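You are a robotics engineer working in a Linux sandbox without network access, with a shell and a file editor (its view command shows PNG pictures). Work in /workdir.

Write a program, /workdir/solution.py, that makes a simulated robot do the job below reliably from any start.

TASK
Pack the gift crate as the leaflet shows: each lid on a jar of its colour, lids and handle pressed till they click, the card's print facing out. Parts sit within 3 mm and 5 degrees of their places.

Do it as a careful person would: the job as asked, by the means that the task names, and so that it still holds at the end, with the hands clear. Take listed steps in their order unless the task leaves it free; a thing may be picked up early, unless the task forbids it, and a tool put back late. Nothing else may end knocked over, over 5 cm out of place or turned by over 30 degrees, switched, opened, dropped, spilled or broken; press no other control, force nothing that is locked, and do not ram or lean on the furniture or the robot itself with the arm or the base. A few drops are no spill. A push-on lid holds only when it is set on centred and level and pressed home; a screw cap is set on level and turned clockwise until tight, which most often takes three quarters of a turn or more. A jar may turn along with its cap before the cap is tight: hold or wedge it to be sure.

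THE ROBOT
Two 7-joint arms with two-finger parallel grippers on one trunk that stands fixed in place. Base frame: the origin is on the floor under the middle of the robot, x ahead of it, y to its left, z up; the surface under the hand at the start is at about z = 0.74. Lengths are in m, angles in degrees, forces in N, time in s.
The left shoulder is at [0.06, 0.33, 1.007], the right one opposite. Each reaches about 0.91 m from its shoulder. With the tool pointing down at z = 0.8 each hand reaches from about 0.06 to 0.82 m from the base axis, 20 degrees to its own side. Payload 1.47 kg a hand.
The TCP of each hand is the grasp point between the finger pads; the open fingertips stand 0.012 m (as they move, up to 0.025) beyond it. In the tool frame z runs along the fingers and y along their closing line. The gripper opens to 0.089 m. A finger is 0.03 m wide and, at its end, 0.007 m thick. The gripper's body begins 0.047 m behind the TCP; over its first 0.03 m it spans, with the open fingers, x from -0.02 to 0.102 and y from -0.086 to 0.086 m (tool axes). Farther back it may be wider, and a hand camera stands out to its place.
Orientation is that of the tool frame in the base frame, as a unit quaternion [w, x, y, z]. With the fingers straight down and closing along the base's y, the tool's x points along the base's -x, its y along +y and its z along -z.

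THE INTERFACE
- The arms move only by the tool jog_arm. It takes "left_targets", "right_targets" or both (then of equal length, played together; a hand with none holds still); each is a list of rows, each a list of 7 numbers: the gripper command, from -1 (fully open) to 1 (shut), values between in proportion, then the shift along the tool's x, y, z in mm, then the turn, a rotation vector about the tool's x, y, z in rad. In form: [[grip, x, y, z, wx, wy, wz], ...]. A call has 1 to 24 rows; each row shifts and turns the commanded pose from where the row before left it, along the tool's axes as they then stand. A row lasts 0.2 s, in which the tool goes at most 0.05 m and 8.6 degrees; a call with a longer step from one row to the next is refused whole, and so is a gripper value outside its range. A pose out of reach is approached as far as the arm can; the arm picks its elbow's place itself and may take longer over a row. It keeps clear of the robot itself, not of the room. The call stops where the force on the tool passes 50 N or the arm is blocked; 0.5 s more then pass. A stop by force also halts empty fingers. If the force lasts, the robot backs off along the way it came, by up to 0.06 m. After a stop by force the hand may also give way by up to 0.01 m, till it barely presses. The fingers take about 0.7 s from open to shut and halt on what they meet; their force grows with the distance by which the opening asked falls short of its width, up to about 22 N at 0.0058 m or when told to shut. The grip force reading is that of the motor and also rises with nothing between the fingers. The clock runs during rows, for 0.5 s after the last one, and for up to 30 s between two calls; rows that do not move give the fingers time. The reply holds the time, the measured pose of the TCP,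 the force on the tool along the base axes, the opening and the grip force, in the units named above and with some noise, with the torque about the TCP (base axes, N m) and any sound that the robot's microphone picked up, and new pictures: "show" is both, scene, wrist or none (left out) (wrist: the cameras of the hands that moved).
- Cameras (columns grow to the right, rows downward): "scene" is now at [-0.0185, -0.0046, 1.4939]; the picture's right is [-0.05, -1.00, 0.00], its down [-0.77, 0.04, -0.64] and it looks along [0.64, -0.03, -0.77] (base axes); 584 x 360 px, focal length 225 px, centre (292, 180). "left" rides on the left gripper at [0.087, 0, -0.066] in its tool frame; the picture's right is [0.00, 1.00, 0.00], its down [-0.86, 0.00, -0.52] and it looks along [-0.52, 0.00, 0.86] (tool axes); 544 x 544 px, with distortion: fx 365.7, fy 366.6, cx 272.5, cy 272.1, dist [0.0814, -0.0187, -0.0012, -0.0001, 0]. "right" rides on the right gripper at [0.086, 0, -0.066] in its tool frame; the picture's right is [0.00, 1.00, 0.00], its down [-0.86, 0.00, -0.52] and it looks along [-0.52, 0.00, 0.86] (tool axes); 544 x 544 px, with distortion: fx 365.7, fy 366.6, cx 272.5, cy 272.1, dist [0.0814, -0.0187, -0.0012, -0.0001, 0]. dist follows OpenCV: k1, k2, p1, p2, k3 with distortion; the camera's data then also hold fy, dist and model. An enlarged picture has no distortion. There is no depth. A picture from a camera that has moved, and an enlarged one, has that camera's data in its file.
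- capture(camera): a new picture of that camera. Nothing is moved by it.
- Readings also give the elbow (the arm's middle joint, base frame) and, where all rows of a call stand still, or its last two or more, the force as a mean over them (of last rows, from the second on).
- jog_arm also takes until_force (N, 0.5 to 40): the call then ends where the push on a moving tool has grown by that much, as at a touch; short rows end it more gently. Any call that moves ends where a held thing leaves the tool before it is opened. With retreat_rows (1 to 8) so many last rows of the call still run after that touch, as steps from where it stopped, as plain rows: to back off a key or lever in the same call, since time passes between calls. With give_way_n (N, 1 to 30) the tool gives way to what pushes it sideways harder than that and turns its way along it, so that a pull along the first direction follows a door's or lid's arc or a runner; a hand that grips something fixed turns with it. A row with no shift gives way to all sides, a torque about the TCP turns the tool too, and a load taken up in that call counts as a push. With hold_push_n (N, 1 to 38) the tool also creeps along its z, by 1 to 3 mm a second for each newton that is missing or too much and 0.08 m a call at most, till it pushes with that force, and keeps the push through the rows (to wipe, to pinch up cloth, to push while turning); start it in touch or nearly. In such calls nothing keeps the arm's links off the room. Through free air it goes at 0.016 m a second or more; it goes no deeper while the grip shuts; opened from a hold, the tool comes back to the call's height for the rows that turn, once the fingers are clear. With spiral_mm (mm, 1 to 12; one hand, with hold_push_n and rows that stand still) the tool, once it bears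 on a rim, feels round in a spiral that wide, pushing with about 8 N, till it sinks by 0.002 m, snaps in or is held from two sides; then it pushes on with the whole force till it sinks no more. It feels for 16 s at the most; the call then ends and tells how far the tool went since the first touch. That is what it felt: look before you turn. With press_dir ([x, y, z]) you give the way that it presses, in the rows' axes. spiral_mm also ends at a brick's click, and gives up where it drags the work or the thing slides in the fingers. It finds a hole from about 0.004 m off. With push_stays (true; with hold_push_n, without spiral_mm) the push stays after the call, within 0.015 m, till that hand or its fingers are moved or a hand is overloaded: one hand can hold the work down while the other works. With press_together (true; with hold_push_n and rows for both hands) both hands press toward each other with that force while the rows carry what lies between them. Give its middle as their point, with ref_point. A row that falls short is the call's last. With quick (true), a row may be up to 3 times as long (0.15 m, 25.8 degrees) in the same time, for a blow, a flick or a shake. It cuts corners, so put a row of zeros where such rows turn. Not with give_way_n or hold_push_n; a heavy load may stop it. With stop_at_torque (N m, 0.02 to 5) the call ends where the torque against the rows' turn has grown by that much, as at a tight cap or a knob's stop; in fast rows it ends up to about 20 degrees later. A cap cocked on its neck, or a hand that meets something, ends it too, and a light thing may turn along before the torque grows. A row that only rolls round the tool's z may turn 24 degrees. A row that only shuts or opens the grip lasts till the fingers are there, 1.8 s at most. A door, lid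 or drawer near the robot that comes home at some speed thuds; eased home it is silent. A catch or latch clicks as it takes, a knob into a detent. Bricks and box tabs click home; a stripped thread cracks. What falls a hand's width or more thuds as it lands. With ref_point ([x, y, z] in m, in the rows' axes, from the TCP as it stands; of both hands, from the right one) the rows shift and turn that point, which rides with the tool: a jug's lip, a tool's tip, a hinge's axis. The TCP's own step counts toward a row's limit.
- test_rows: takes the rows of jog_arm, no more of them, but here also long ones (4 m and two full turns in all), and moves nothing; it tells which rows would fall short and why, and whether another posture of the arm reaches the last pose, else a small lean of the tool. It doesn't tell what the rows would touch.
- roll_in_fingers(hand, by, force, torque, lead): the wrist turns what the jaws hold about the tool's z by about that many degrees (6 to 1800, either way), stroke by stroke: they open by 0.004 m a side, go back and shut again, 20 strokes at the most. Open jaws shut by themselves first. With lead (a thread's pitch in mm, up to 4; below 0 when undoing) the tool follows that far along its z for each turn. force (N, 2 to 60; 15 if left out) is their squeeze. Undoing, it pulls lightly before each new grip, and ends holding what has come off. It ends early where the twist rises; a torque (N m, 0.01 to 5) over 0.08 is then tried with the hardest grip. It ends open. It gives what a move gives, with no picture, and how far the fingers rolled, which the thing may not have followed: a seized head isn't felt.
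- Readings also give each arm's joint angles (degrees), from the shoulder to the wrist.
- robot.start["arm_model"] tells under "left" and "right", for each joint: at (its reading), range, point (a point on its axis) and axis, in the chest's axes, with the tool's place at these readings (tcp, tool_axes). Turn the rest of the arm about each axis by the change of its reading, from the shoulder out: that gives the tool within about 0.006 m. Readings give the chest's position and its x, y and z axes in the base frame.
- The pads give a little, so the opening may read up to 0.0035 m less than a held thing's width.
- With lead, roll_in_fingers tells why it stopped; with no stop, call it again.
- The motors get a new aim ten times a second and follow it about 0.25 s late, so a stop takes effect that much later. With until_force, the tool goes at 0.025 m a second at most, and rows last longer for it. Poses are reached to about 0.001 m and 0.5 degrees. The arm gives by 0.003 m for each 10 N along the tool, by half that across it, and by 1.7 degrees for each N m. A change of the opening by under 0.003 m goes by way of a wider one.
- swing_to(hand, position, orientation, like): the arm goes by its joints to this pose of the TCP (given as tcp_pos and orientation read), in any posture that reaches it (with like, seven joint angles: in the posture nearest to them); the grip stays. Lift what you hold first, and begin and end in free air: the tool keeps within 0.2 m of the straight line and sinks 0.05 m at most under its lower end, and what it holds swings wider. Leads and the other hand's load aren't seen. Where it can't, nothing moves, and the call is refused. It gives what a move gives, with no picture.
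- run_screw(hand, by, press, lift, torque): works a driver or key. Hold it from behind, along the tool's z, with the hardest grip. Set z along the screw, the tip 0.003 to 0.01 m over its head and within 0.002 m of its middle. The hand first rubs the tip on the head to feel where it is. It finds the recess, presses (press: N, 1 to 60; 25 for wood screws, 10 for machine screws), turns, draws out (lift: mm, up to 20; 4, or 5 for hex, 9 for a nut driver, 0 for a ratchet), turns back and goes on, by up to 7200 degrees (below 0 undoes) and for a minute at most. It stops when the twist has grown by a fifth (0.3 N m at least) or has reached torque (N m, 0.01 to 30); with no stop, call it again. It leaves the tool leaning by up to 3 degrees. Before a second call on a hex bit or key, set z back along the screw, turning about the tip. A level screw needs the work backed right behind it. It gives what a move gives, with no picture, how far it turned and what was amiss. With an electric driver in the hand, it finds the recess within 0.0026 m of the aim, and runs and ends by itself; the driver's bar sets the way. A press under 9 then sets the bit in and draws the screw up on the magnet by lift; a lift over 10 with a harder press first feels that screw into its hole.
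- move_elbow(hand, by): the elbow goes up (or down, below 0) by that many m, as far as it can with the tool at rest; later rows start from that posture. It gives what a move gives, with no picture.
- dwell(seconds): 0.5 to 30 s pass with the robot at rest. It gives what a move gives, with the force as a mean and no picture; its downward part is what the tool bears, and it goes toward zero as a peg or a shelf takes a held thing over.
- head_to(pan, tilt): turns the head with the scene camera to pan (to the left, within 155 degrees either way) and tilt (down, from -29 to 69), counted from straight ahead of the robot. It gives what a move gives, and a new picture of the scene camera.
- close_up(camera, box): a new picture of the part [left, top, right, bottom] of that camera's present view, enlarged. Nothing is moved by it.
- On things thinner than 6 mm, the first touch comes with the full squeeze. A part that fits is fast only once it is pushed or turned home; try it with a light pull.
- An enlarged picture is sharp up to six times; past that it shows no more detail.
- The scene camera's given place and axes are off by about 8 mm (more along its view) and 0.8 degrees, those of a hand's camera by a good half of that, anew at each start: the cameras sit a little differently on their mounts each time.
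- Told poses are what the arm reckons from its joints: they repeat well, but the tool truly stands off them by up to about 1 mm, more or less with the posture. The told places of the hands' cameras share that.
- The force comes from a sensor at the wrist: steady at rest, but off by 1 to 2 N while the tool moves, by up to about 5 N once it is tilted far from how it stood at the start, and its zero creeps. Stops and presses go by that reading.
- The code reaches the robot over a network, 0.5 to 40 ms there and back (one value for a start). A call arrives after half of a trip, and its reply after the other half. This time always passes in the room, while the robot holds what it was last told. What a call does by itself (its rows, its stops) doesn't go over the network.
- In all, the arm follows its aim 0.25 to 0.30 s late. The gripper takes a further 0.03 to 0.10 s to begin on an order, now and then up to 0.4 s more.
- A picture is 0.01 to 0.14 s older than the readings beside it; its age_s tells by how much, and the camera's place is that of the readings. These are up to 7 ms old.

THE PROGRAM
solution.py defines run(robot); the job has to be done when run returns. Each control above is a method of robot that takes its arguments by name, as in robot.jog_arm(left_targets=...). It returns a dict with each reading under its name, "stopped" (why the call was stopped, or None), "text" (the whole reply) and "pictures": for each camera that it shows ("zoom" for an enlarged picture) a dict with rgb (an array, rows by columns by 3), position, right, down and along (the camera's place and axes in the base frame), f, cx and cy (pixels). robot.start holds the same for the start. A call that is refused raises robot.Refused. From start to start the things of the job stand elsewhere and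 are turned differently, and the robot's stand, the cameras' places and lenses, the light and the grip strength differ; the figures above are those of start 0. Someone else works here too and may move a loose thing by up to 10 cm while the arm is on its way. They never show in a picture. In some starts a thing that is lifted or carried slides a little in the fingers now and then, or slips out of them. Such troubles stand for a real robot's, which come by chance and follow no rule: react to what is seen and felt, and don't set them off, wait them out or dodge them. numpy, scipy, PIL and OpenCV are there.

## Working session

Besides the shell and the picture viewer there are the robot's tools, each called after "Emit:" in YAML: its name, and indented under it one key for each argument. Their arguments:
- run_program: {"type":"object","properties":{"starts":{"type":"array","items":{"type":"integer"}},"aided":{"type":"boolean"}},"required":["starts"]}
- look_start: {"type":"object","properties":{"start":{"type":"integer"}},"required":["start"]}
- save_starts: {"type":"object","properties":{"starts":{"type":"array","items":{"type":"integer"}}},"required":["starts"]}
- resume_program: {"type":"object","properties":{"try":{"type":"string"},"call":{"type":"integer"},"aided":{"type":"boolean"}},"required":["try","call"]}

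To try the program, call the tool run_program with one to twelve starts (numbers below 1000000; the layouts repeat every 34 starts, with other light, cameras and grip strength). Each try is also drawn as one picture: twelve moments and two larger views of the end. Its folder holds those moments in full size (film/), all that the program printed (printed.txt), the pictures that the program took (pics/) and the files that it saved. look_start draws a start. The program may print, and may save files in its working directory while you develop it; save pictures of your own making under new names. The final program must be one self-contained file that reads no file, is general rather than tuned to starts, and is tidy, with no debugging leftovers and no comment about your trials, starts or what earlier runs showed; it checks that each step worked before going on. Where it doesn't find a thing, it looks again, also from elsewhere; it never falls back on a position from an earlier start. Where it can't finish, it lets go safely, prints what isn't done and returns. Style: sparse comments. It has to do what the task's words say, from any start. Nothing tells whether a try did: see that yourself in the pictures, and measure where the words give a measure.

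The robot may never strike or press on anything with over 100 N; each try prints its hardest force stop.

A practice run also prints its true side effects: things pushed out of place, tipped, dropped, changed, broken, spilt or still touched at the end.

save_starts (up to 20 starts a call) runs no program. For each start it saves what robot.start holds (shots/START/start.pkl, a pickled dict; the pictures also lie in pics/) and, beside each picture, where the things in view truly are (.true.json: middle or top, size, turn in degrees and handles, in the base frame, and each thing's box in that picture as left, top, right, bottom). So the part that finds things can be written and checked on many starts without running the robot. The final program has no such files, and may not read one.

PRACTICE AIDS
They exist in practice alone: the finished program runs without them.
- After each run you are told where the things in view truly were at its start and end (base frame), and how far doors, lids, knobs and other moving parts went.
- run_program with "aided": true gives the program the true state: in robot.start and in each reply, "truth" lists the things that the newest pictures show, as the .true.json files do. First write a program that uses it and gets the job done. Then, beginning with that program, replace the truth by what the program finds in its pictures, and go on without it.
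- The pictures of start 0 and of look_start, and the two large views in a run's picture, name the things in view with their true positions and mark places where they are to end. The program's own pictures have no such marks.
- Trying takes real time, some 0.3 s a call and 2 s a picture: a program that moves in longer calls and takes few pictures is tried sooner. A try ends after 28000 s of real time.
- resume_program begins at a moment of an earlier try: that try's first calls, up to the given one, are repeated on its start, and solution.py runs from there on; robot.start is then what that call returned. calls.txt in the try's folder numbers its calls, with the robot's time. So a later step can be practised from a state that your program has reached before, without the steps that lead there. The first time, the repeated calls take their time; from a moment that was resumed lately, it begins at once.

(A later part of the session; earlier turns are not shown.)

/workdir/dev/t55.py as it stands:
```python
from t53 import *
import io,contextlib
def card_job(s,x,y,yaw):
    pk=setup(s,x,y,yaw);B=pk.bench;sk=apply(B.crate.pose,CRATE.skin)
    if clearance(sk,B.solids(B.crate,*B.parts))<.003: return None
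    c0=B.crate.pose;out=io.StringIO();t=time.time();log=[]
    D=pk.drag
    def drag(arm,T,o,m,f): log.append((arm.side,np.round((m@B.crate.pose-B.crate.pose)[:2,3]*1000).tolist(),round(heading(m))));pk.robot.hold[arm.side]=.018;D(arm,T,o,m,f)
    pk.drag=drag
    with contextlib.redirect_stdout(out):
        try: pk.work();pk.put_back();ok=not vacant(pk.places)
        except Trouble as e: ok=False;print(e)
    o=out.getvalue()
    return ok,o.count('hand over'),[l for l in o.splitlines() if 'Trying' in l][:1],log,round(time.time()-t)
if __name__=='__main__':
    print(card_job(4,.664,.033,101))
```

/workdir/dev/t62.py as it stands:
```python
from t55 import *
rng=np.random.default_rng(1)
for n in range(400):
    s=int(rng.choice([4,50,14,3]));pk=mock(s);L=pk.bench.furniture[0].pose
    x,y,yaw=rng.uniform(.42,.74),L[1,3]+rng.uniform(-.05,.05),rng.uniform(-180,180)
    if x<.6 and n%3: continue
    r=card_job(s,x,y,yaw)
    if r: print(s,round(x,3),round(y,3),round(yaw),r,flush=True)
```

Emit:
run_program:
  starts: [30,31,32,33,131,165,136,137,148,154,150,140]
  aided: false

```text
start 30: the program ran to its end; ended at 1397 s after 861 calls; force stops 0; side effects: none; picture: runs/036_start30/film.png
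truly, at the start (base frame, m): gift crate middle [0.64, -0.11, 0.764], turned -90.0 degrees; long divider middle [0.778, 0.17, 0.766], turned -90.0 degrees; short divider middle [0.704, 0.17, 0.766], turned 0.0 degrees; short divider middle [0.741, 0.17, 0.766], turned 0.0 degrees; chilli jar middle [0.465, 0.254, 0.782], turned 81.0 degrees; chilli jar middle [0.465, -0.085, 0.782], turned -179.0 degrees; celery jar middle [0.562, 0.25, 0.786], turned -90.0 degrees; celery jar middle [0.458, 0.071, 0.782], turned -62.0 degrees; cheese jar middle [0.644, 0.25, 0.786], turned 30.0 degrees; cheese jar middle [0.769, 0.01, 0.782], turned 155.0 degrees; gift card middle [0.782, -0.354, 0.774], turned -90.0 degrees; red lid middle [0.412, -0.261, 0.746], turned 90.0 degrees; red lid middle [0.724, -0.312, 0.75], turned -90.0 degrees; green lid middle [0.836, -0.44, 0.746], turned -12.0 degrees; green lid middle [0.724, -0.396, 0.75], turned -90.0 degrees; yellow lid middle [0.64, -0.301, 0.75], turned -131.0 degrees
truly, at the end (base frame, m): gift crate middle [0.639, -0.112, 0.764], turned -90.0 degrees; long divider middle [0.643, -0.112, 0.767], turned -90.0 degrees; short divider middle [0.643, -0.08, 0.767], turned 89.0 degrees; short divider middle [0.643, -0.144, 0.767], turned 90.0 degrees; chilli jar middle [0.611, -0.048, 0.789], turned 50.0 degrees; chilli jar middle [0.676, -0.046, 0.789], turned 173.0 degrees; celery jar middle [0.611, -0.112, 0.789], turned -75.0 degrees; celery jar middle [0.676, -0.112, 0.789], turned -123.0 degrees; cheese jar middle [0.612, -0.176, 0.789], turned 46.0 degrees; cheese jar middle [0.675, -0.177, 0.789], turned 101.0 degrees; gift card middle [0.571, -0.11, 0.78], turned -90.0 degrees; red lid middle [0.676, -0.046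, 0.829], turned 97.0 degrees; red lid middle [0.611, -0.048, 0.829], turned -104.0 degrees; green lid middle [0.611, -0.112, 0.829], turned 56.0 degrees; green lid middle [0.676, -0.112, 0.829], turned -98.0 degrees; yellow lid middle [0.675, -0.177, 0.829], turned -169.0 degrees
Trying again: the red lid is not where it was.
The crate is packed.

start 31: the program ran to its end; ended at 1224 s after 756 calls; force stops 0; side effects: none; picture: runs/036_start31/film.png
truly, at the start (base frame, m): gift crate middle [0.593, -0.074, 0.764], turned -90.0 degrees; long divider middle [0.732, 0.204, 0.766], turned -91.0 degrees; short divider middle [0.658, 0.205, 0.766], turned -1.0 degrees; short divider middle [0.695, 0.204, 0.766], turned -1.0 degrees; chilli jar middle [0.399, 0.077, 0.782], turned -176.0 degrees; chilli jar middle [0.432, 0.23, 0.782], turned 87.0 degrees; celery jar middle [0.517, 0.287, 0.786], turned -91.0 degrees; celery jar middle [0.596, 0.126, 0.786], turned 109.0 degrees; cheese jar middle [0.599, 0.286, 0.786], turned 29.0 degrees; cheese jar middle [0.516, 0.207, 0.786], turned -51.0 degrees; gift card middle [0.732, -0.304, 0.774], turned -90.0 degrees; red lid middle [0.56, -0.497, 0.746], turned 93.0 degrees; red lid middle [0.375, -0.282, 0.746], turned 53.0 degrees; green lid middle [0.727, -0.119, 0.746], turned -131.0 degrees; green lid middle [0.604, -0.338, 0.75], turned -123.0 degrees; yellow lid middle [0.443, -0.049, 0.746], turned 122.0 degrees
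truly, at the end (base frame, m): gift crate middle [0.596, -0.075, 0.764], turned -89.0 degrees; long divider middle [0.6, -0.075, 0.767], turned -89.0 degrees; short divider middle [0.6, -0.107, 0.767], turned 90.0 degrees; short divider middle [0.599, -0.043, 0.767], turned 91.0 degrees; chilli jar middle [0.631, -0.01, 0.789], turned 147.0 degrees; chilli jar middle [0.568, -0.011, 0.789], turned 65.0 degrees; celery jar middle [0.569, -0.075, 0.789], turned -106.0 degrees; celery jar middle [0.633, -0.075, 0.789], turned 80.0 degrees; cheese jar middle [0.569, -0.14, 0.789], turned 52.0 degrees; cheese jar middle [0.633, -0.139, 0.789], turned -80.0 degrees; gift card middle [0.529, -0.075, 0.78], turned -90.0 degrees; red lid middle [0.568, -0.011, 0.829], turned 132.0 degrees; red lid middle [0.631, -0.01, 0.829], turned 68.0 degrees; green lid middle [0.569, -0.075, 0.829], turned -122.0 degrees; green lid middle [0.633, -0.075, 0.829], turned -107.0 degrees; yellow lid middle [0.633, -0.139, 0.829], turned 79.0 degrees
The crate is packed.

start 32: the program ran to its end; ended at 1490 s after 888 calls; force stops 0; side effects: none; picture: runs/036_start32/film.png
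truly, at the start (base frame, m): gift crate middle [0.687, 0.034, 0.764], turned 77.0 degrees; long divider middle [0.783, 0.351, 0.766], turned -86.0 degrees; short divider middle [0.71, 0.345, 0.766], turned 4.0 degrees; short divider middle [0.746, 0.348, 0.766], turned 4.0 degrees; chilli jar middle [0.65, 0.341, 0.786], turned 74.0 degrees; chilli jar middle [0.434, 0.034, 0.782], turned -102.0 degrees; celery jar middle [0.454, 0.404, 0.782], turned 159.0 degrees; celery jar middle [0.571, 0.311, 0.786], turned -99.0 degrees; cheese jar middle [0.586, 0.42, 0.786], turned -101.0 degrees; cheese jar middle [0.435, 0.169, 0.782], turned -31.0 degrees; gift card middle [0.782, -0.204, 0.774], turned -90.0 degrees; red lid middle [0.552, -0.269, 0.75], turned 165.0 degrees; red lid middle [0.684, -0.163, 0.75], turned 54.0 degrees; green lid middle [0.421, -0.228, 0.746], turned -104.0 degrees; green lid middle [0.631, -0.259, 0.75], turned 70.0 degrees; yellow lid middle [0.505, -0.062, 0.746], turned -52.0 degrees
truly, at the end (base frame, m): gift crate middle [0.69, 0.031, 0.764], turned 78.0 degrees; long divider middle [0.686, 0.032, 0.767], turned -102.0 degrees; short divider middle [0.692, 0.063, 0.767], turned 77.0 degrees; short divider middle [0.679, 0.001, 0.767], turned 77.0 degrees; chilli jar middle [0.64, -0.024, 0.789], turned 62.0 degrees; chilli jar middle [0.704, -0.037, 0.789], turned -173.0 degrees; celery jar middle [0.717, 0.025, 0.789], turned 143.0 degrees; celery jar middle [0.655, 0.038, 0.789], turned -134.0 degrees; cheese jar middle [0.732, 0.087, 0.789], turned -137.0 degrees; cheese jar middle [0.668, 0.101, 0.789], turned -37.0 degrees; gift card middle [0.782, -0.204, 0.774], turned -90.0 degrees; red lid middle [0.64, -0.024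, 0.829], turned 130.0 degrees; red lid middle [0.704, -0.037, 0.829], turned 27.0 degrees; green lid middle [0.717, 0.025, 0.829], turned -48.0 degrees; green lid middle [0.655, 0.038, 0.829], turned 118.0 degrees; yellow lid middle [0.732, 0.087, 0.829], turned -35.0 degrees
Trying again: the green jar is not where it was.
Trying again: the red lid would not go home.
Trying again: the yellow lid slipped out of the fingers.
Trying again: no lid is in sight and in reach.
Trying again: no lid is in sight and in reach.
Trying again: no lid is in sight and in reach.
Trying again: no lid is in sight and in reach.
Trying again: no lid is in sight and in reach.
Trying again: no lid is in sight and in reach.
Trying again: no lid is in sight and in reach.
Trying again: no lid is in sight and in reach.
Trying again: no lid is in sight and in reach.
Stopped: too many tries.
Not packed: yellow lid, handle, card.

start 33: the program ran to its end; ended at 1350 s after 844 calls; force stops 0; side effects: none; picture: runs/036_start33/film.png
truly, at the start (base frame, m): gift crate middle [0.59, -0.16, 0.764], turned -90.0 degrees; long divider middle [0.727, 0.162, 0.766], turned -89.0 degrees; short divider middle [0.653, 0.16, 0.766], turned 1.0 degrees; short divider middle [0.69, 0.161, 0.766], turned 1.0 degrees; chilli jar middle [0.593, 0.159, 0.786], turned 71.0 degrees; chilli jar middle [0.5, 0.185, 0.786], turned -118.0 degrees; celery jar middle [0.347, 0.053, 0.782], turned -109.0 degrees; celery jar middle [0.426, -0.142, 0.782], turned -89.0 degrees; cheese jar middle [0.582, 0.246, 0.786], turned 116.0 degrees; cheese jar middle [0.432, -0.058, 0.782], turned -75.0 degrees; gift card middle [0.732, -0.404, 0.774], turned -90.0 degrees; red lid middle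 [0.677, -0.376, 0.75], turned 81.0 degrees; red lid middle [0.587, -0.471, 0.75], turned -163.0 degrees; green lid middle [0.616, -0.609, 0.746], turned -26.0 degrees; green lid middle [0.725, -0.141, 0.746], turned -30.0 degrees; yellow lid middle [0.403, -0.275, 0.746], turned 156.0 degrees
truly, at the end (base frame, m): gift crate middle [0.59, -0.162, 0.764], turned -89.0 degrees; long divider middle [0.595, -0.162, 0.767], turned -89.0 degrees; short divider middle [0.594, -0.13, 0.767], turned 91.0 degrees; short divider middle [0.595, -0.194, 0.767], turned 91.0 degrees; chilli jar middle [0.561, -0.099, 0.789], turned 109.0 degrees; chilli jar middle [0.627, -0.097, 0.789], turned -148.0 degrees; celery jar middle [0.563, -0.163, 0.789], turned -176.0 degrees; celery jar middle [0.627, -0.161, 0.789], turned -104.0 degrees; cheese jar middle [0.563, -0.227, 0.789], turned 148.0 degrees; cheese jar middle [0.627, -0.225, 0.789], turned -104.0 degrees; gift card middle [0.523, -0.162, 0.78], turned -89.0 degrees; red lid middle [0.627, -0.097, 0.829], turned 104.0 degrees; red lid middle [0.561, -0.099, 0.829], turned 152.0 degrees; green lid middle [0.563, -0.163, 0.829], turned -2.0 degrees; green lid middle [0.627, -0.161, 0.829], turned -22.0 degrees; yellow lid middle [0.627, -0.225, 0.829], turned 140.0 degrees
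The crate is packed.

start 131: the program ran to its end; ended at 1516 s after 944 calls; force stops 0; side effects: none; picture: runs/036_start131/film.png
truly, at the start (base frame, m): gift crate middle [0.664, 0.033, 0.764], turned 101.0 degrees; long divider middle [0.728, 0.32, 0.766], turned -90.0 degrees; short divider middle [0.654, 0.32, 0.766], turned 0.0 degrees; short divider middle [0.691, 0.32, 0.766], turned 0.0 degrees; chilli jar middle [0.288, 0.306, 0.782], turned -75.0 degrees; chilli jar middle [0.521, 0.166, 0.782], turned 4.0 degrees; celery jar middle [0.537, 0.363, 0.786], turned -103.0 degrees; celery jar middle [0.42, 0.106, 0.782], turned -145.0 degrees; cheese jar middle [0.783, 0.304, 0.782], turned -103.0 degrees; cheese jar middle [0.402, 0.292, 0.782], turned 60.0 degrees; gift card middle [0.732, -0.204, 0.774], turned -90.0 degrees; red lid middle [0.411, -0.296, 0.746], turned -111.0 degrees; red lid middle [0.592, -0.418, 0.746], turned -35.0 degrees; green lid middle [0.512, -0.16, 0.75], turned 62.0 degrees; green lid middle [0.64, -0.174, 0.75], turned 94.0 degrees; yellow lid middle [0.48, 0.021, 0.746], turned 3.0 degrees
truly, at the end (base frame, m): gift crate middle [0.664, 0.033, 0.764], turned 101.0 degrees; long divider middle [0.659, 0.032, 0.767], turned -79.0 degrees; short divider middle [0.653, 0.064, 0.767], turned -79.0 degrees; short divider middle [0.665, 0.001, 0.767], turned 101.0 degrees; chilli jar middle [0.641, -0.036, 0.789], turned -162.0 degrees; chilli jar middle [0.704, -0.024, 0.789], turned -67.0 degrees; celery jar middle [0.629, 0.025, 0.789], turned -88.0 degrees; celery jar middle [0.691, 0.038, 0.789], turned -120.0 degrees; cheese jar middle [0.616, 0.089, 0.789], turned -133.0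 degrees; cheese jar middle [0.678, 0.101, 0.789], turned 47.0 degrees; gift card middle [0.73, 0.046, 0.78], turned 101.0 degrees; red lid middle [0.704, -0.024, 0.829], turned -115.0 degrees; red lid middle [0.641, -0.036, 0.829], turned -16.0 degrees; green lid middle [0.629, 0.025, 0.829], turned 28.0 degrees; green lid middle [0.691, 0.038, 0.829], turned 112.0 degrees; yellow lid middle [0.678, 0.101, 0.829], turned 67.0 degrees
Trying again: the card slipped out of the fingers.
The crate is packed.

start 165: the program ran to its end; ended at 1411 s after 879 calls; force stops 0; side effects: none; picture: runs/036_start165/film.png
truly, at the start (base frame, m): gift crate middle [0.664, 0.033, 0.764], turned 101.0 degrees; long divider middle [0.728, 0.32, 0.766], turned -90.0 degrees; short divider middle [0.654, 0.32, 0.766], turned 0.0 degrees; short divider middle [0.691, 0.32, 0.766], turned 0.0 degrees; chilli jar middle [0.288, 0.306, 0.782], turned -75.0 degrees; chilli jar middle [0.521, 0.166, 0.782], turned 4.0 degrees; celery jar middle [0.537, 0.363, 0.786], turned -103.0 degrees; celery jar middle [0.42, 0.106, 0.782], turned -145.0 degrees; cheese jar middle [0.783, 0.304, 0.782], turned -103.0 degrees; cheese jar middle [0.402, 0.292, 0.782], turned 60.0 degrees; gift card middle [0.732, -0.204, 0.774], turned -90.0 degrees; red lid middle [0.411, -0.296, 0.746], turned -111.0 degrees; red lid middle [0.592, -0.418, 0.746], turned -35.0 degrees; green lid middle [0.512, -0.16, 0.75], turned 62.0 degrees; green lid middle [0.64, -0.174, 0.75], turned 94.0 degrees; yellow lid middle [0.48, 0.021, 0.746], turned 3.0 degrees
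truly, at the end (base frame, m): gift crate middle [0.666, 0.031, 0.764], turned 101.0 degrees; long divider middle [0.662, 0.031, 0.767], turned -79.0 degrees; short divider middle [0.656, 0.062, 0.767], turned -78.0 degrees; short divider middle [0.669, -0.001, 0.767], turned 101.0 degrees; chilli jar middle [0.643, -0.038, 0.789], turned -161.0 degrees; chilli jar middle [0.706, -0.026, 0.789], turned -74.0 degrees; celery jar middle [0.631, 0.024, 0.789], turned -84.0 degrees; celery jar middle [0.695, 0.038, 0.789], turned -119.0 degrees; cheese jar middle [0.619, 0.086, 0.789], turned -129.0 degrees; cheese jar middle [0.681, 0.1, 0.789], turned 49.0 degrees; gift card middle [0.732, 0.046, 0.78], turned 102.0 degrees; red lid middle [0.706, -0.026, 0.829], turned -115.0 degrees; red lid middle [0.643, -0.038, 0.829], turned -16.0 degrees; green lid middle [0.631, 0.024, 0.829], turned -92.0 degrees; green lid middle [0.695, 0.038, 0.829], turned 113.0 degrees; yellow lid middle [0.681, 0.1, 0.829], turned 60.0 degrees
The crate is packed.

start 136: the program ran to its end; ended at 1601 s after 1022 calls; force stops 0; side effects: none; picture: runs/036_start136/film.png
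truly, at the start (base frame, m): gift crate middle [0.59, -0.06, 0.764], turned -90.0 degrees; long divider middle [0.728, 0.22, 0.766], turned -90.0 degrees; short divider middle [0.654, 0.22, 0.766], turned 0.0 degrees; short divider middle [0.691, 0.22, 0.766], turned 0.0 degrees; chilli jar middle [0.862, 0.22, 0.782], turned -77.0 degrees; chilli jar middle [0.428, -0.105, 0.782], turned -154.0 degrees; celery jar middle [0.512, 0.3, 0.786], turned -90.0 degrees; celery jar middle [0.73, 0.012, 0.782], turned -93.0 degrees; cheese jar middle [0.411, 0.309, 0.782], turned 124.0 degrees; cheese jar middle [0.41, 0.135, 0.782], turned 51.0 degrees; gift card middle [0.748, -0.31, 0.774], turned -91.0 degrees; red lid middle [0.388, -0.231, 0.746], turned 69.0 degrees; red lid middle [0.686, -0.286, 0.75], turned 84.0 degrees; green lid middle [0.652, -0.358, 0.75], turned -102.0 degrees; green lid middle [0.708, -0.061, 0.746], turned 94.0 degrees; yellow lid middle [0.425, 0.029, 0.746], turned 11.0 degrees
truly, at the end (base frame, m): gift crate middle [0.592, -0.062, 0.764], turned -89.0 degrees; long divider middle [0.595, -0.062, 0.767], turned -89.0 degrees; short divider middle [0.596, -0.094, 0.767], turned 91.0 degrees; short divider middle [0.595, -0.03, 0.767], turned -89.0 degrees; chilli jar middle [0.564, 0.002, 0.789], turned -115.0 degrees; chilli jar middle [0.627, 0.003, 0.789], turned -160.0 degrees; celery jar middle [0.628, -0.062, 0.789], turned -89.0 degrees; celery jar middle [0.564, -0.062, 0.789], turned -108.0 degrees; cheese jar middle [0.565, -0.127, 0.789], turned 125.0 degrees; cheese jar middle [0.628, -0.126, 0.789], turned 14.0 degrees; gift card middle [0.524, -0.062, 0.78], turned -90.0 degrees; red lid middle [0.627, 0.003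, 0.829], turned 85.0 degrees; red lid middle [0.564, 0.002, 0.829], turned 107.0 degrees; green lid middle [0.628, -0.062, 0.829], turned -101.0 degrees; green lid middle [0.564, -0.062, 0.829], turned 117.0 degrees; yellow lid middle [0.628, -0.126, 0.829], turned -41.0 degrees
Trying again: the green jar is not where it was.
The crate is packed.

start 137: the program ran to its end; ended at 1297 s after 834 calls; force stops 0; side effects: none; picture: runs/036_start137/film.png
truly, at the start (base frame, m): gift crate middle [0.646, -0.176, 0.764], turned -91.0 degrees; long divider middle [0.788, 0.134, 0.766], turned -89.0 degrees; short divider middle [0.714, 0.132, 0.766], turned 1.0 degrees; short divider middle [0.751, 0.133, 0.766], turned 1.0 degrees; chilli jar middle [0.457, -0.03, 0.782], turned -58.0 degrees; chilli jar middle [0.47, -0.11, 0.782], turned -92.0 degrees; celery jar middle [0.435, 0.133, 0.782], turned -132.0 degrees; celery jar middle [0.77, -0.184, 0.782], turned 78.0 degrees; cheese jar middle [0.462, 0.245, 0.782], turned 151.0 degrees; cheese jar middle [0.61, 0.186, 0.786], turned 90.0 degrees; gift card middle [0.782, -0.404, 0.774], turned -90.0 degrees; red lid middle [0.396, -0.357, 0.746], turned 74.0 degrees; red lid middle [0.774, -0.284, 0.746], turned 127.0 degrees; green lid middle [0.601, -0.599, 0.746], turned -71.0 degrees; green lid middle [0.837, -0.452, 0.746], turned 32.0 degrees; yellow lid middle [0.461, -0.243, 0.746], turned -17.0 degrees
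truly, at the end (base frame, m): gift crate middle [0.646, -0.177, 0.764], turned -90.0 degrees; long divider middle [0.651, -0.177, 0.767], turned -90.0 degrees; short divider middle [0.65, -0.209, 0.767], turned 90.0 degrees; short divider middle [0.651, -0.145, 0.767], turned 90.0 degrees; chilli jar middle [0.618, -0.112, 0.789], turned -81.0 degrees; chilli jar middle [0.683, -0.114, 0.789], turned -122.0 degrees; celery jar middle [0.683, -0.177, 0.789], turned -170.0 degrees; celery jar middle [0.62, -0.178, 0.789], turned 26.0 degrees; cheese jar middle [0.681, -0.241, 0.789], turned 106.0 degrees; cheese jar middle [0.618, -0.24, 0.789], turned 23.0 degrees; gift card middle [0.579, -0.176, 0.78], turned -90.0 degrees; red lid middle [0.683, -0.114, 0.829], turned 88.0 degrees; red lid middle [0.618, -0.112, 0.829], turned 158.0 degrees; green lid middle [0.683, -0.177, 0.829], turned -34.0 degrees; green lid middle [0.62, -0.178, 0.829], turned 77.0 degrees; yellow lid middle [0.681, -0.241, 0.829], turned -48.0 degrees
The crate is packed.

start 148: the program ran to its end; ended at 1416 s after 826 calls; force stops 0; side effects: none; picture: runs/036_start148/film.png
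truly, at the start (base frame, m): gift crate middle [0.67, -0.114, 0.764], turned 165.0 degrees; long divider middle [0.785, 0.191, 0.766], turned -89.0 degrees; short divider middle [0.711, 0.19, 0.766], turned 1.0 degrees; short divider middle [0.748, 0.191, 0.766], turned 1.0 degrees; chilli jar middle [0.398, 0.078, 0.782], turned -74.0 degrees; chilli jar middle [0.447, -0.112, 0.782], turned 85.0 degrees; celery jar middle [0.568, 0.266, 0.786], turned -89.0 degrees; celery jar middle [0.621, 0.113, 0.786], turned 64.0 degrees; cheese jar middle [0.433, 0.286, 0.782], turned -104.0 degrees; cheese jar middle [0.647, 0.212, 0.786], turned 25.0 degrees; gift card middle [0.782, -0.354, 0.774], turned -90.0 degrees; red lid middle [0.573, -0.404, 0.75], turned -128.0 degrees; red lid middle [0.724, -0.312, 0.75], turned -90.0 degrees; green lid middle [0.644, -0.312, 0.75], turned -90.0 degrees; green lid middle [0.683, -0.548, 0.746], turned 158.0 degrees; yellow lid middle [0.416, -0.025, 0.746], turned -95.0 degrees
truly, at the end (base frame, m): gift crate middle [0.671, -0.114, 0.764], turned 165.0 degrees; long divider middle [0.67, -0.119, 0.767], turned -15.0 degrees; short divider middle [0.701, -0.127, 0.767], turned 165.0 degrees; short divider middle [0.639, -0.11, 0.767], turned -15.0 degrees; chilli jar middle [0.741, -0.104, 0.789], turned -28.0 degrees; chilli jar middle [0.723, -0.165, 0.789], turned 71.0 degrees; celery jar middle [0.678, -0.087, 0.789], turned -89.0 degrees; celery jar middle [0.663, -0.149, 0.789], turned 34.0 degrees; cheese jar middle [0.617, -0.07, 0.789], turned -164.0 degrees; cheese jar middle [0.6, -0.133, 0.789], turned 25.0 degrees; gift card middle [0.689, -0.049, 0.78], turned 165.0 degrees; red lid middle [0.741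, -0.104, 0.829], turned 30.0 degrees; red lid middle [0.723, -0.165, 0.829], turned -93.0 degrees; green lid middle [0.663, -0.149, 0.829], turned -133.0 degrees; green lid middle [0.678, -0.087, 0.829], turned 176.0 degrees; yellow lid middle [0.6, -0.133, 0.829], turned -125.0 degrees
The crate is packed.

start 154: the program ran to its end; ended at 1349 s after 849 calls; force stops 0; side effects: none; picture: runs/036_start154/film.png
truly, at the start (base frame, m): gift crate middle [0.672, -0.121, 0.764], turned -98.0 degrees; long divider middle [0.789, 0.164, 0.766], turned -92.0 degrees; short divider middle [0.715, 0.167, 0.766], turned -2.0 degrees; short divider middle [0.752, 0.166, 0.766], turned -2.0 degrees; chilli jar middle [0.659, 0.127, 0.786], turned -131.0 degrees; chilli jar middle [0.449, 0.007, 0.782], turned -150.0 degrees; celery jar middle [0.576, 0.253, 0.786], turned -92.0 degrees; celery jar middle [0.391, 0.21, 0.782], turned -3.0 degrees; cheese jar middle [0.658, 0.25, 0.786], turned 28.0 degrees; cheese jar middle [0.576, 0.123, 0.786], turned 83.0 degrees; gift card middle [0.782, -0.354, 0.774], turned -90.0 degrees; red lid middle [0.378, -0.319, 0.746], turned -164.0 degrees; red lid middle [0.839, -0.412, 0.746], turned 174.0 degrees; green lid middle [0.572, -0.407, 0.75], turned -20.0 degrees; green lid middle [0.686, -0.413, 0.75], turned 176.0 degrees; yellow lid middle [0.7, -0.575, 0.746], turned 164.0 degrees
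truly, at the end (base frame, m): gift crate middle [0.671, -0.123, 0.764], turned -98.0 degrees; long divider middle [0.675, -0.123, 0.767], turned -98.0 degrees; short divider middle [0.68, -0.091, 0.767], turned 82.0 degrees; short divider middle [0.671, -0.155, 0.767], turned 82.0 degrees; chilli jar middle [0.653, -0.055, 0.789], turned -146.0 degrees; chilli jar middle [0.717, -0.064, 0.789], turned 166.0 degrees; celery jar middle [0.644, -0.119, 0.789], turned -86.0 degrees; celery jar middle [0.709, -0.127, 0.789], turned -56.0 degrees; cheese jar middle [0.635, -0.183, 0.789], turned 26.0 degrees; cheese jar middle [0.699, -0.191, 0.789], turned 38.0 degrees; gift card middle [0.605, -0.113, 0.78], turned -98.0 degrees; red lid middle [0.717, -0.064, 0.829], turned -141.0 degrees; red lid middle [0.653, -0.055, 0.829], turned -141.0 degrees; green lid middle [0.644, -0.119, 0.829], turned -36.0 degrees; green lid middle [0.709, -0.127, 0.829], turned -155.0 degrees; yellow lid middle [0.635, -0.183, 0.829], turned 163.0 degrees
The crate is packed.

start 150: the program ran to its end; ended at 1273 s after 605 calls; force stops 0; side effects: none; picture: runs/036_start150/film.png
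truly, at the start (base frame, m): gift crate middle [0.7, -0.155, 0.764], turned -1.0 degrees; long divider middle [0.778, 0.17, 0.766], turned -90.0 degrees; short divider middle [0.704, 0.17, 0.766], turned 0.0 degrees; short divider middle [0.741, 0.17, 0.766], turned 0.0 degrees; chilli jar middle [0.645, 0.077, 0.786], turned 16.0 degrees; chilli jar middle [0.659, -0.022, 0.782], turned 41.0 degrees; celery jar middle [0.895, 0.197, 0.782], turned 0.0 degrees; celery jar middle [0.455, 0.005, 0.782], turned -164.0 degrees; cheese jar middle [0.468, 0.18, 0.782], turned -171.0 degrees; cheese jar middle [0.585, 0.211, 0.786], turned 115.0 degrees; gift card middle [0.787, -0.354, 0.774], turned -91.0 degrees; red lid middle [0.401, -0.357, 0.746], turned 110.0 degrees; red lid middle [0.673, -0.303, 0.75], turned -46.0 degrees; green lid middle [0.515, -0.194, 0.746], turned 116.0 degrees; green lid middle [0.565, -0.307, 0.75], turned 32.0 degrees; yellow lid middle [0.831, -0.435, 0.746], turned -94.0 degrees
truly, at the end (base frame, m): gift crate middle [0.701, -0.156, 0.764], turned -1.0 degrees; long divider middle [0.701, -0.152, 0.767], turned -1.0 degrees; short divider middle [0.669, -0.152, 0.767], turned -1.0 degrees; short divider middle [0.732, -0.153, 0.767], turned 179.0 degrees; chilli jar middle [0.637, -0.119, 0.789], turned 14.0 degrees; chilli jar middle [0.636, -0.184, 0.789], turned -20.0 degrees; celery jar middle [0.924, 0.145, 0.782], turned 1.0 degrees; celery jar middle [0.7, -0.183, 0.789], turned 150.0 degrees; cheese jar middle [0.765, -0.186, 0.789], turned 98.0 degrees; cheese jar middle [0.766, -0.12, 0.789], turned 129.0 degrees; gift card middle [0.787, -0.354, 0.774], turned -91.0 degrees; red lid middle [0.401, -0.357,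 0.746], turned 110.0 degrees; red lid middle [0.673, -0.303, 0.75], turned -46.0 degrees; green lid middle [0.515, -0.194, 0.746], turned 116.0 degrees; green lid middle [0.565, -0.307, 0.75], turned 32.0 degrees; yellow lid middle [0.831, -0.435, 0.746], turned -94.0 degrees
Trying again: the short divider slipped out of the fingers.
Trying again: the green jar could not be reached with the fingers.
Trying again: no jar is in sight and in reach.
Trying again: no jar is in sight and in reach.
Trying again: no jar is in sight and in reach.
Trying again: no jar is in sight and in reach.
Trying again: no jar is in sight and in reach.
Trying again: no jar is in sight and in reach.
Trying again: no jar is in sight and in reach.
Trying again: no jar is in sight and in reach.
Trying again: no jar is in sight and in reach.
Trying again: no jar is in sight and in reach.
Stopped: too many tries.
Not packed: green jar, red lid, red lid, green lid, green lid, yellow lid, yellow lid, handle, card.

start 140: the program ran to its end; ended at 1310 s after 830 calls; force stops 0; side effects: none; picture: runs/036_start140/film.png
truly, at the start (base frame, m): gift crate middle [0.572, 0.054, 0.764], turned -88.0 degrees; long divider middle [0.74, 0.322, 0.766], turned -91.0 degrees; short divider middle [0.666, 0.324, 0.766], turned -1.0 degrees; short divider middle [0.703, 0.323, 0.766], turned -1.0 degrees; chilli jar middle [0.603, 0.366, 0.786], turned -31.0 degrees; chilli jar middle [0.447, -0.058, 0.782], turned -91.0 degrees; celery jar middle [0.409, 0.338, 0.782], turned 128.0 degrees; celery jar middle [0.613, 0.237, 0.786], turned -84.0 degrees; cheese jar middle [0.52, 0.286, 0.786], turned 21.0 degrees; cheese jar middle [0.417, 0.102, 0.782], turned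 38.0 degrees; gift card middle [0.732, -0.204, 0.774], turned -90.0 degrees; red lid middle [0.651, -0.416, 0.746], turned 118.0 degrees; red lid middle [0.889, -0.218, 0.746], turned 59.0 degrees; green lid middle [0.712, 0.138, 0.746], turned -58.0 degrees; green lid middle [0.716, 0.002, 0.746], turned -144.0 degrees; yellow lid middle [0.391, -0.139, 0.746], turned -148.0 degrees
truly, at the end (base frame, m): gift crate middle [0.574, 0.052, 0.764], turned -87.0 degrees; long divider middle [0.578, 0.053, 0.767], turned -87.0 degrees; short divider middle [0.579, 0.021, 0.767], turned 93.0 degrees; short divider middle [0.576, 0.084, 0.767], turned -87.0 degrees; chilli jar middle [0.544, 0.115, 0.789], turned -66.0 degrees; chilli jar middle [0.607, 0.117, 0.789], turned -95.0 degrees; celery jar middle [0.548, 0.05, 0.789], turned 116.0 degrees; celery jar middle [0.611, 0.054, 0.789], turned -149.0 degrees; cheese jar middle [0.614, -0.011, 0.789], turned -7.0 degrees; cheese jar middle [0.548, -0.013, 0.789], turned 56.0 degrees; gift card middle [0.507, 0.05, 0.78], turned -87.0 degrees; red lid middle [0.607, 0.117, 0.829], turned -126.0 degrees; red lid middle [0.544, 0.115, 0.829], turned 92.0 degrees; green lid middle [0.611, 0.054, 0.829], turned -55.0 degrees; green lid middle [0.548, 0.05, 0.829], turned -134.0 degrees; yellow lid middle [0.614, -0.011, 0.829], turned 177.0 degrees
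The crate is packed.
```

```bash
cd /workdir; pkill -f t62.py; cat /tmp/sweep.txt | wc -l; grep -v "True" /tmp/sweep.txt | head; ls runs/036_start32 runs/036_start32/film; ls runs/036_start32/pics | wc -l; ls runs/036_start32/pics | tail -70; wc -l dev/p*.py
```

```text
170
runs/036_start32:
calls.txt
film
film.png
pics
printed.txt
solution.py

runs/036_start32/film:
00_0s.png
01_45s.png
02_81s.png
03_146s.png
04_210s.png
05_327s.png
06_468s.png
07_713s.png
08_835s.png
09_1031s.png
10_1205s.png
11_1490s.png
290
915_zoom.json
915_zoom.png
916_zoom.json
916_zoom.png
917_zoom.json
917_zoom.png
918_zoom.json
918_zoom.png
919_zoom.json
919_zoom.png
920_zoom.json
920_zoom.png
921_zoom.json
921_zoom.png
922_zoom.json
922_zoom.png
923_zoom.json
923_zoom.png
924_zoom.json
924_zoom.png
925_zoom.json
925_zoom.png
926_zoom.json
926_zoom.png
927_zoom.json
927_zoom.png
928_zoom.json
928_zoom.png
929_zoom.json
929_zoom.png
930_zoom.json
930_zoom.png
931_zoom.json
931_zoom.png
932_zoom.json
932_zoom.png
933_zoom.json
933_zoom.png
934_zoom.json
934_zoom.png
935_zoom.json
935_zoom.png
936_zoom.json
936_zoom.png
937_zoom.json
937_zoom.png
938_zoom.json
938_zoom.png
939_zoom.json
939_zoom.png
940_zoom.json
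940_zoom.png
941_zoom.json
941_zoom.png
942_zoom.json
942_zoom.png
943_zoom.json
943_zoom.png
944_zoom.json
944_zoom.png
945_zoom.json
945_zoom.png
946_zoom.json
946_zoom.png
947_zoom.json
947_zoom.png
948_zoom.json
948_zoom.png
949_zoom.json
949_zoom.png
    82 dev/p0_head.py
   131 dev/p1_model.py
   170 dev/p2_arm.py
   154 dev/p3_view.py
   195 dev/p4_shape.py
    99 dev/p5_fit.py
   170 dev/p6_find.py
    99 dev/p6_hunt.py
   418 dev/p7_plan.py
   153 dev/p8_bench.py
   693 dev/p9_task.py
  2364 total
```

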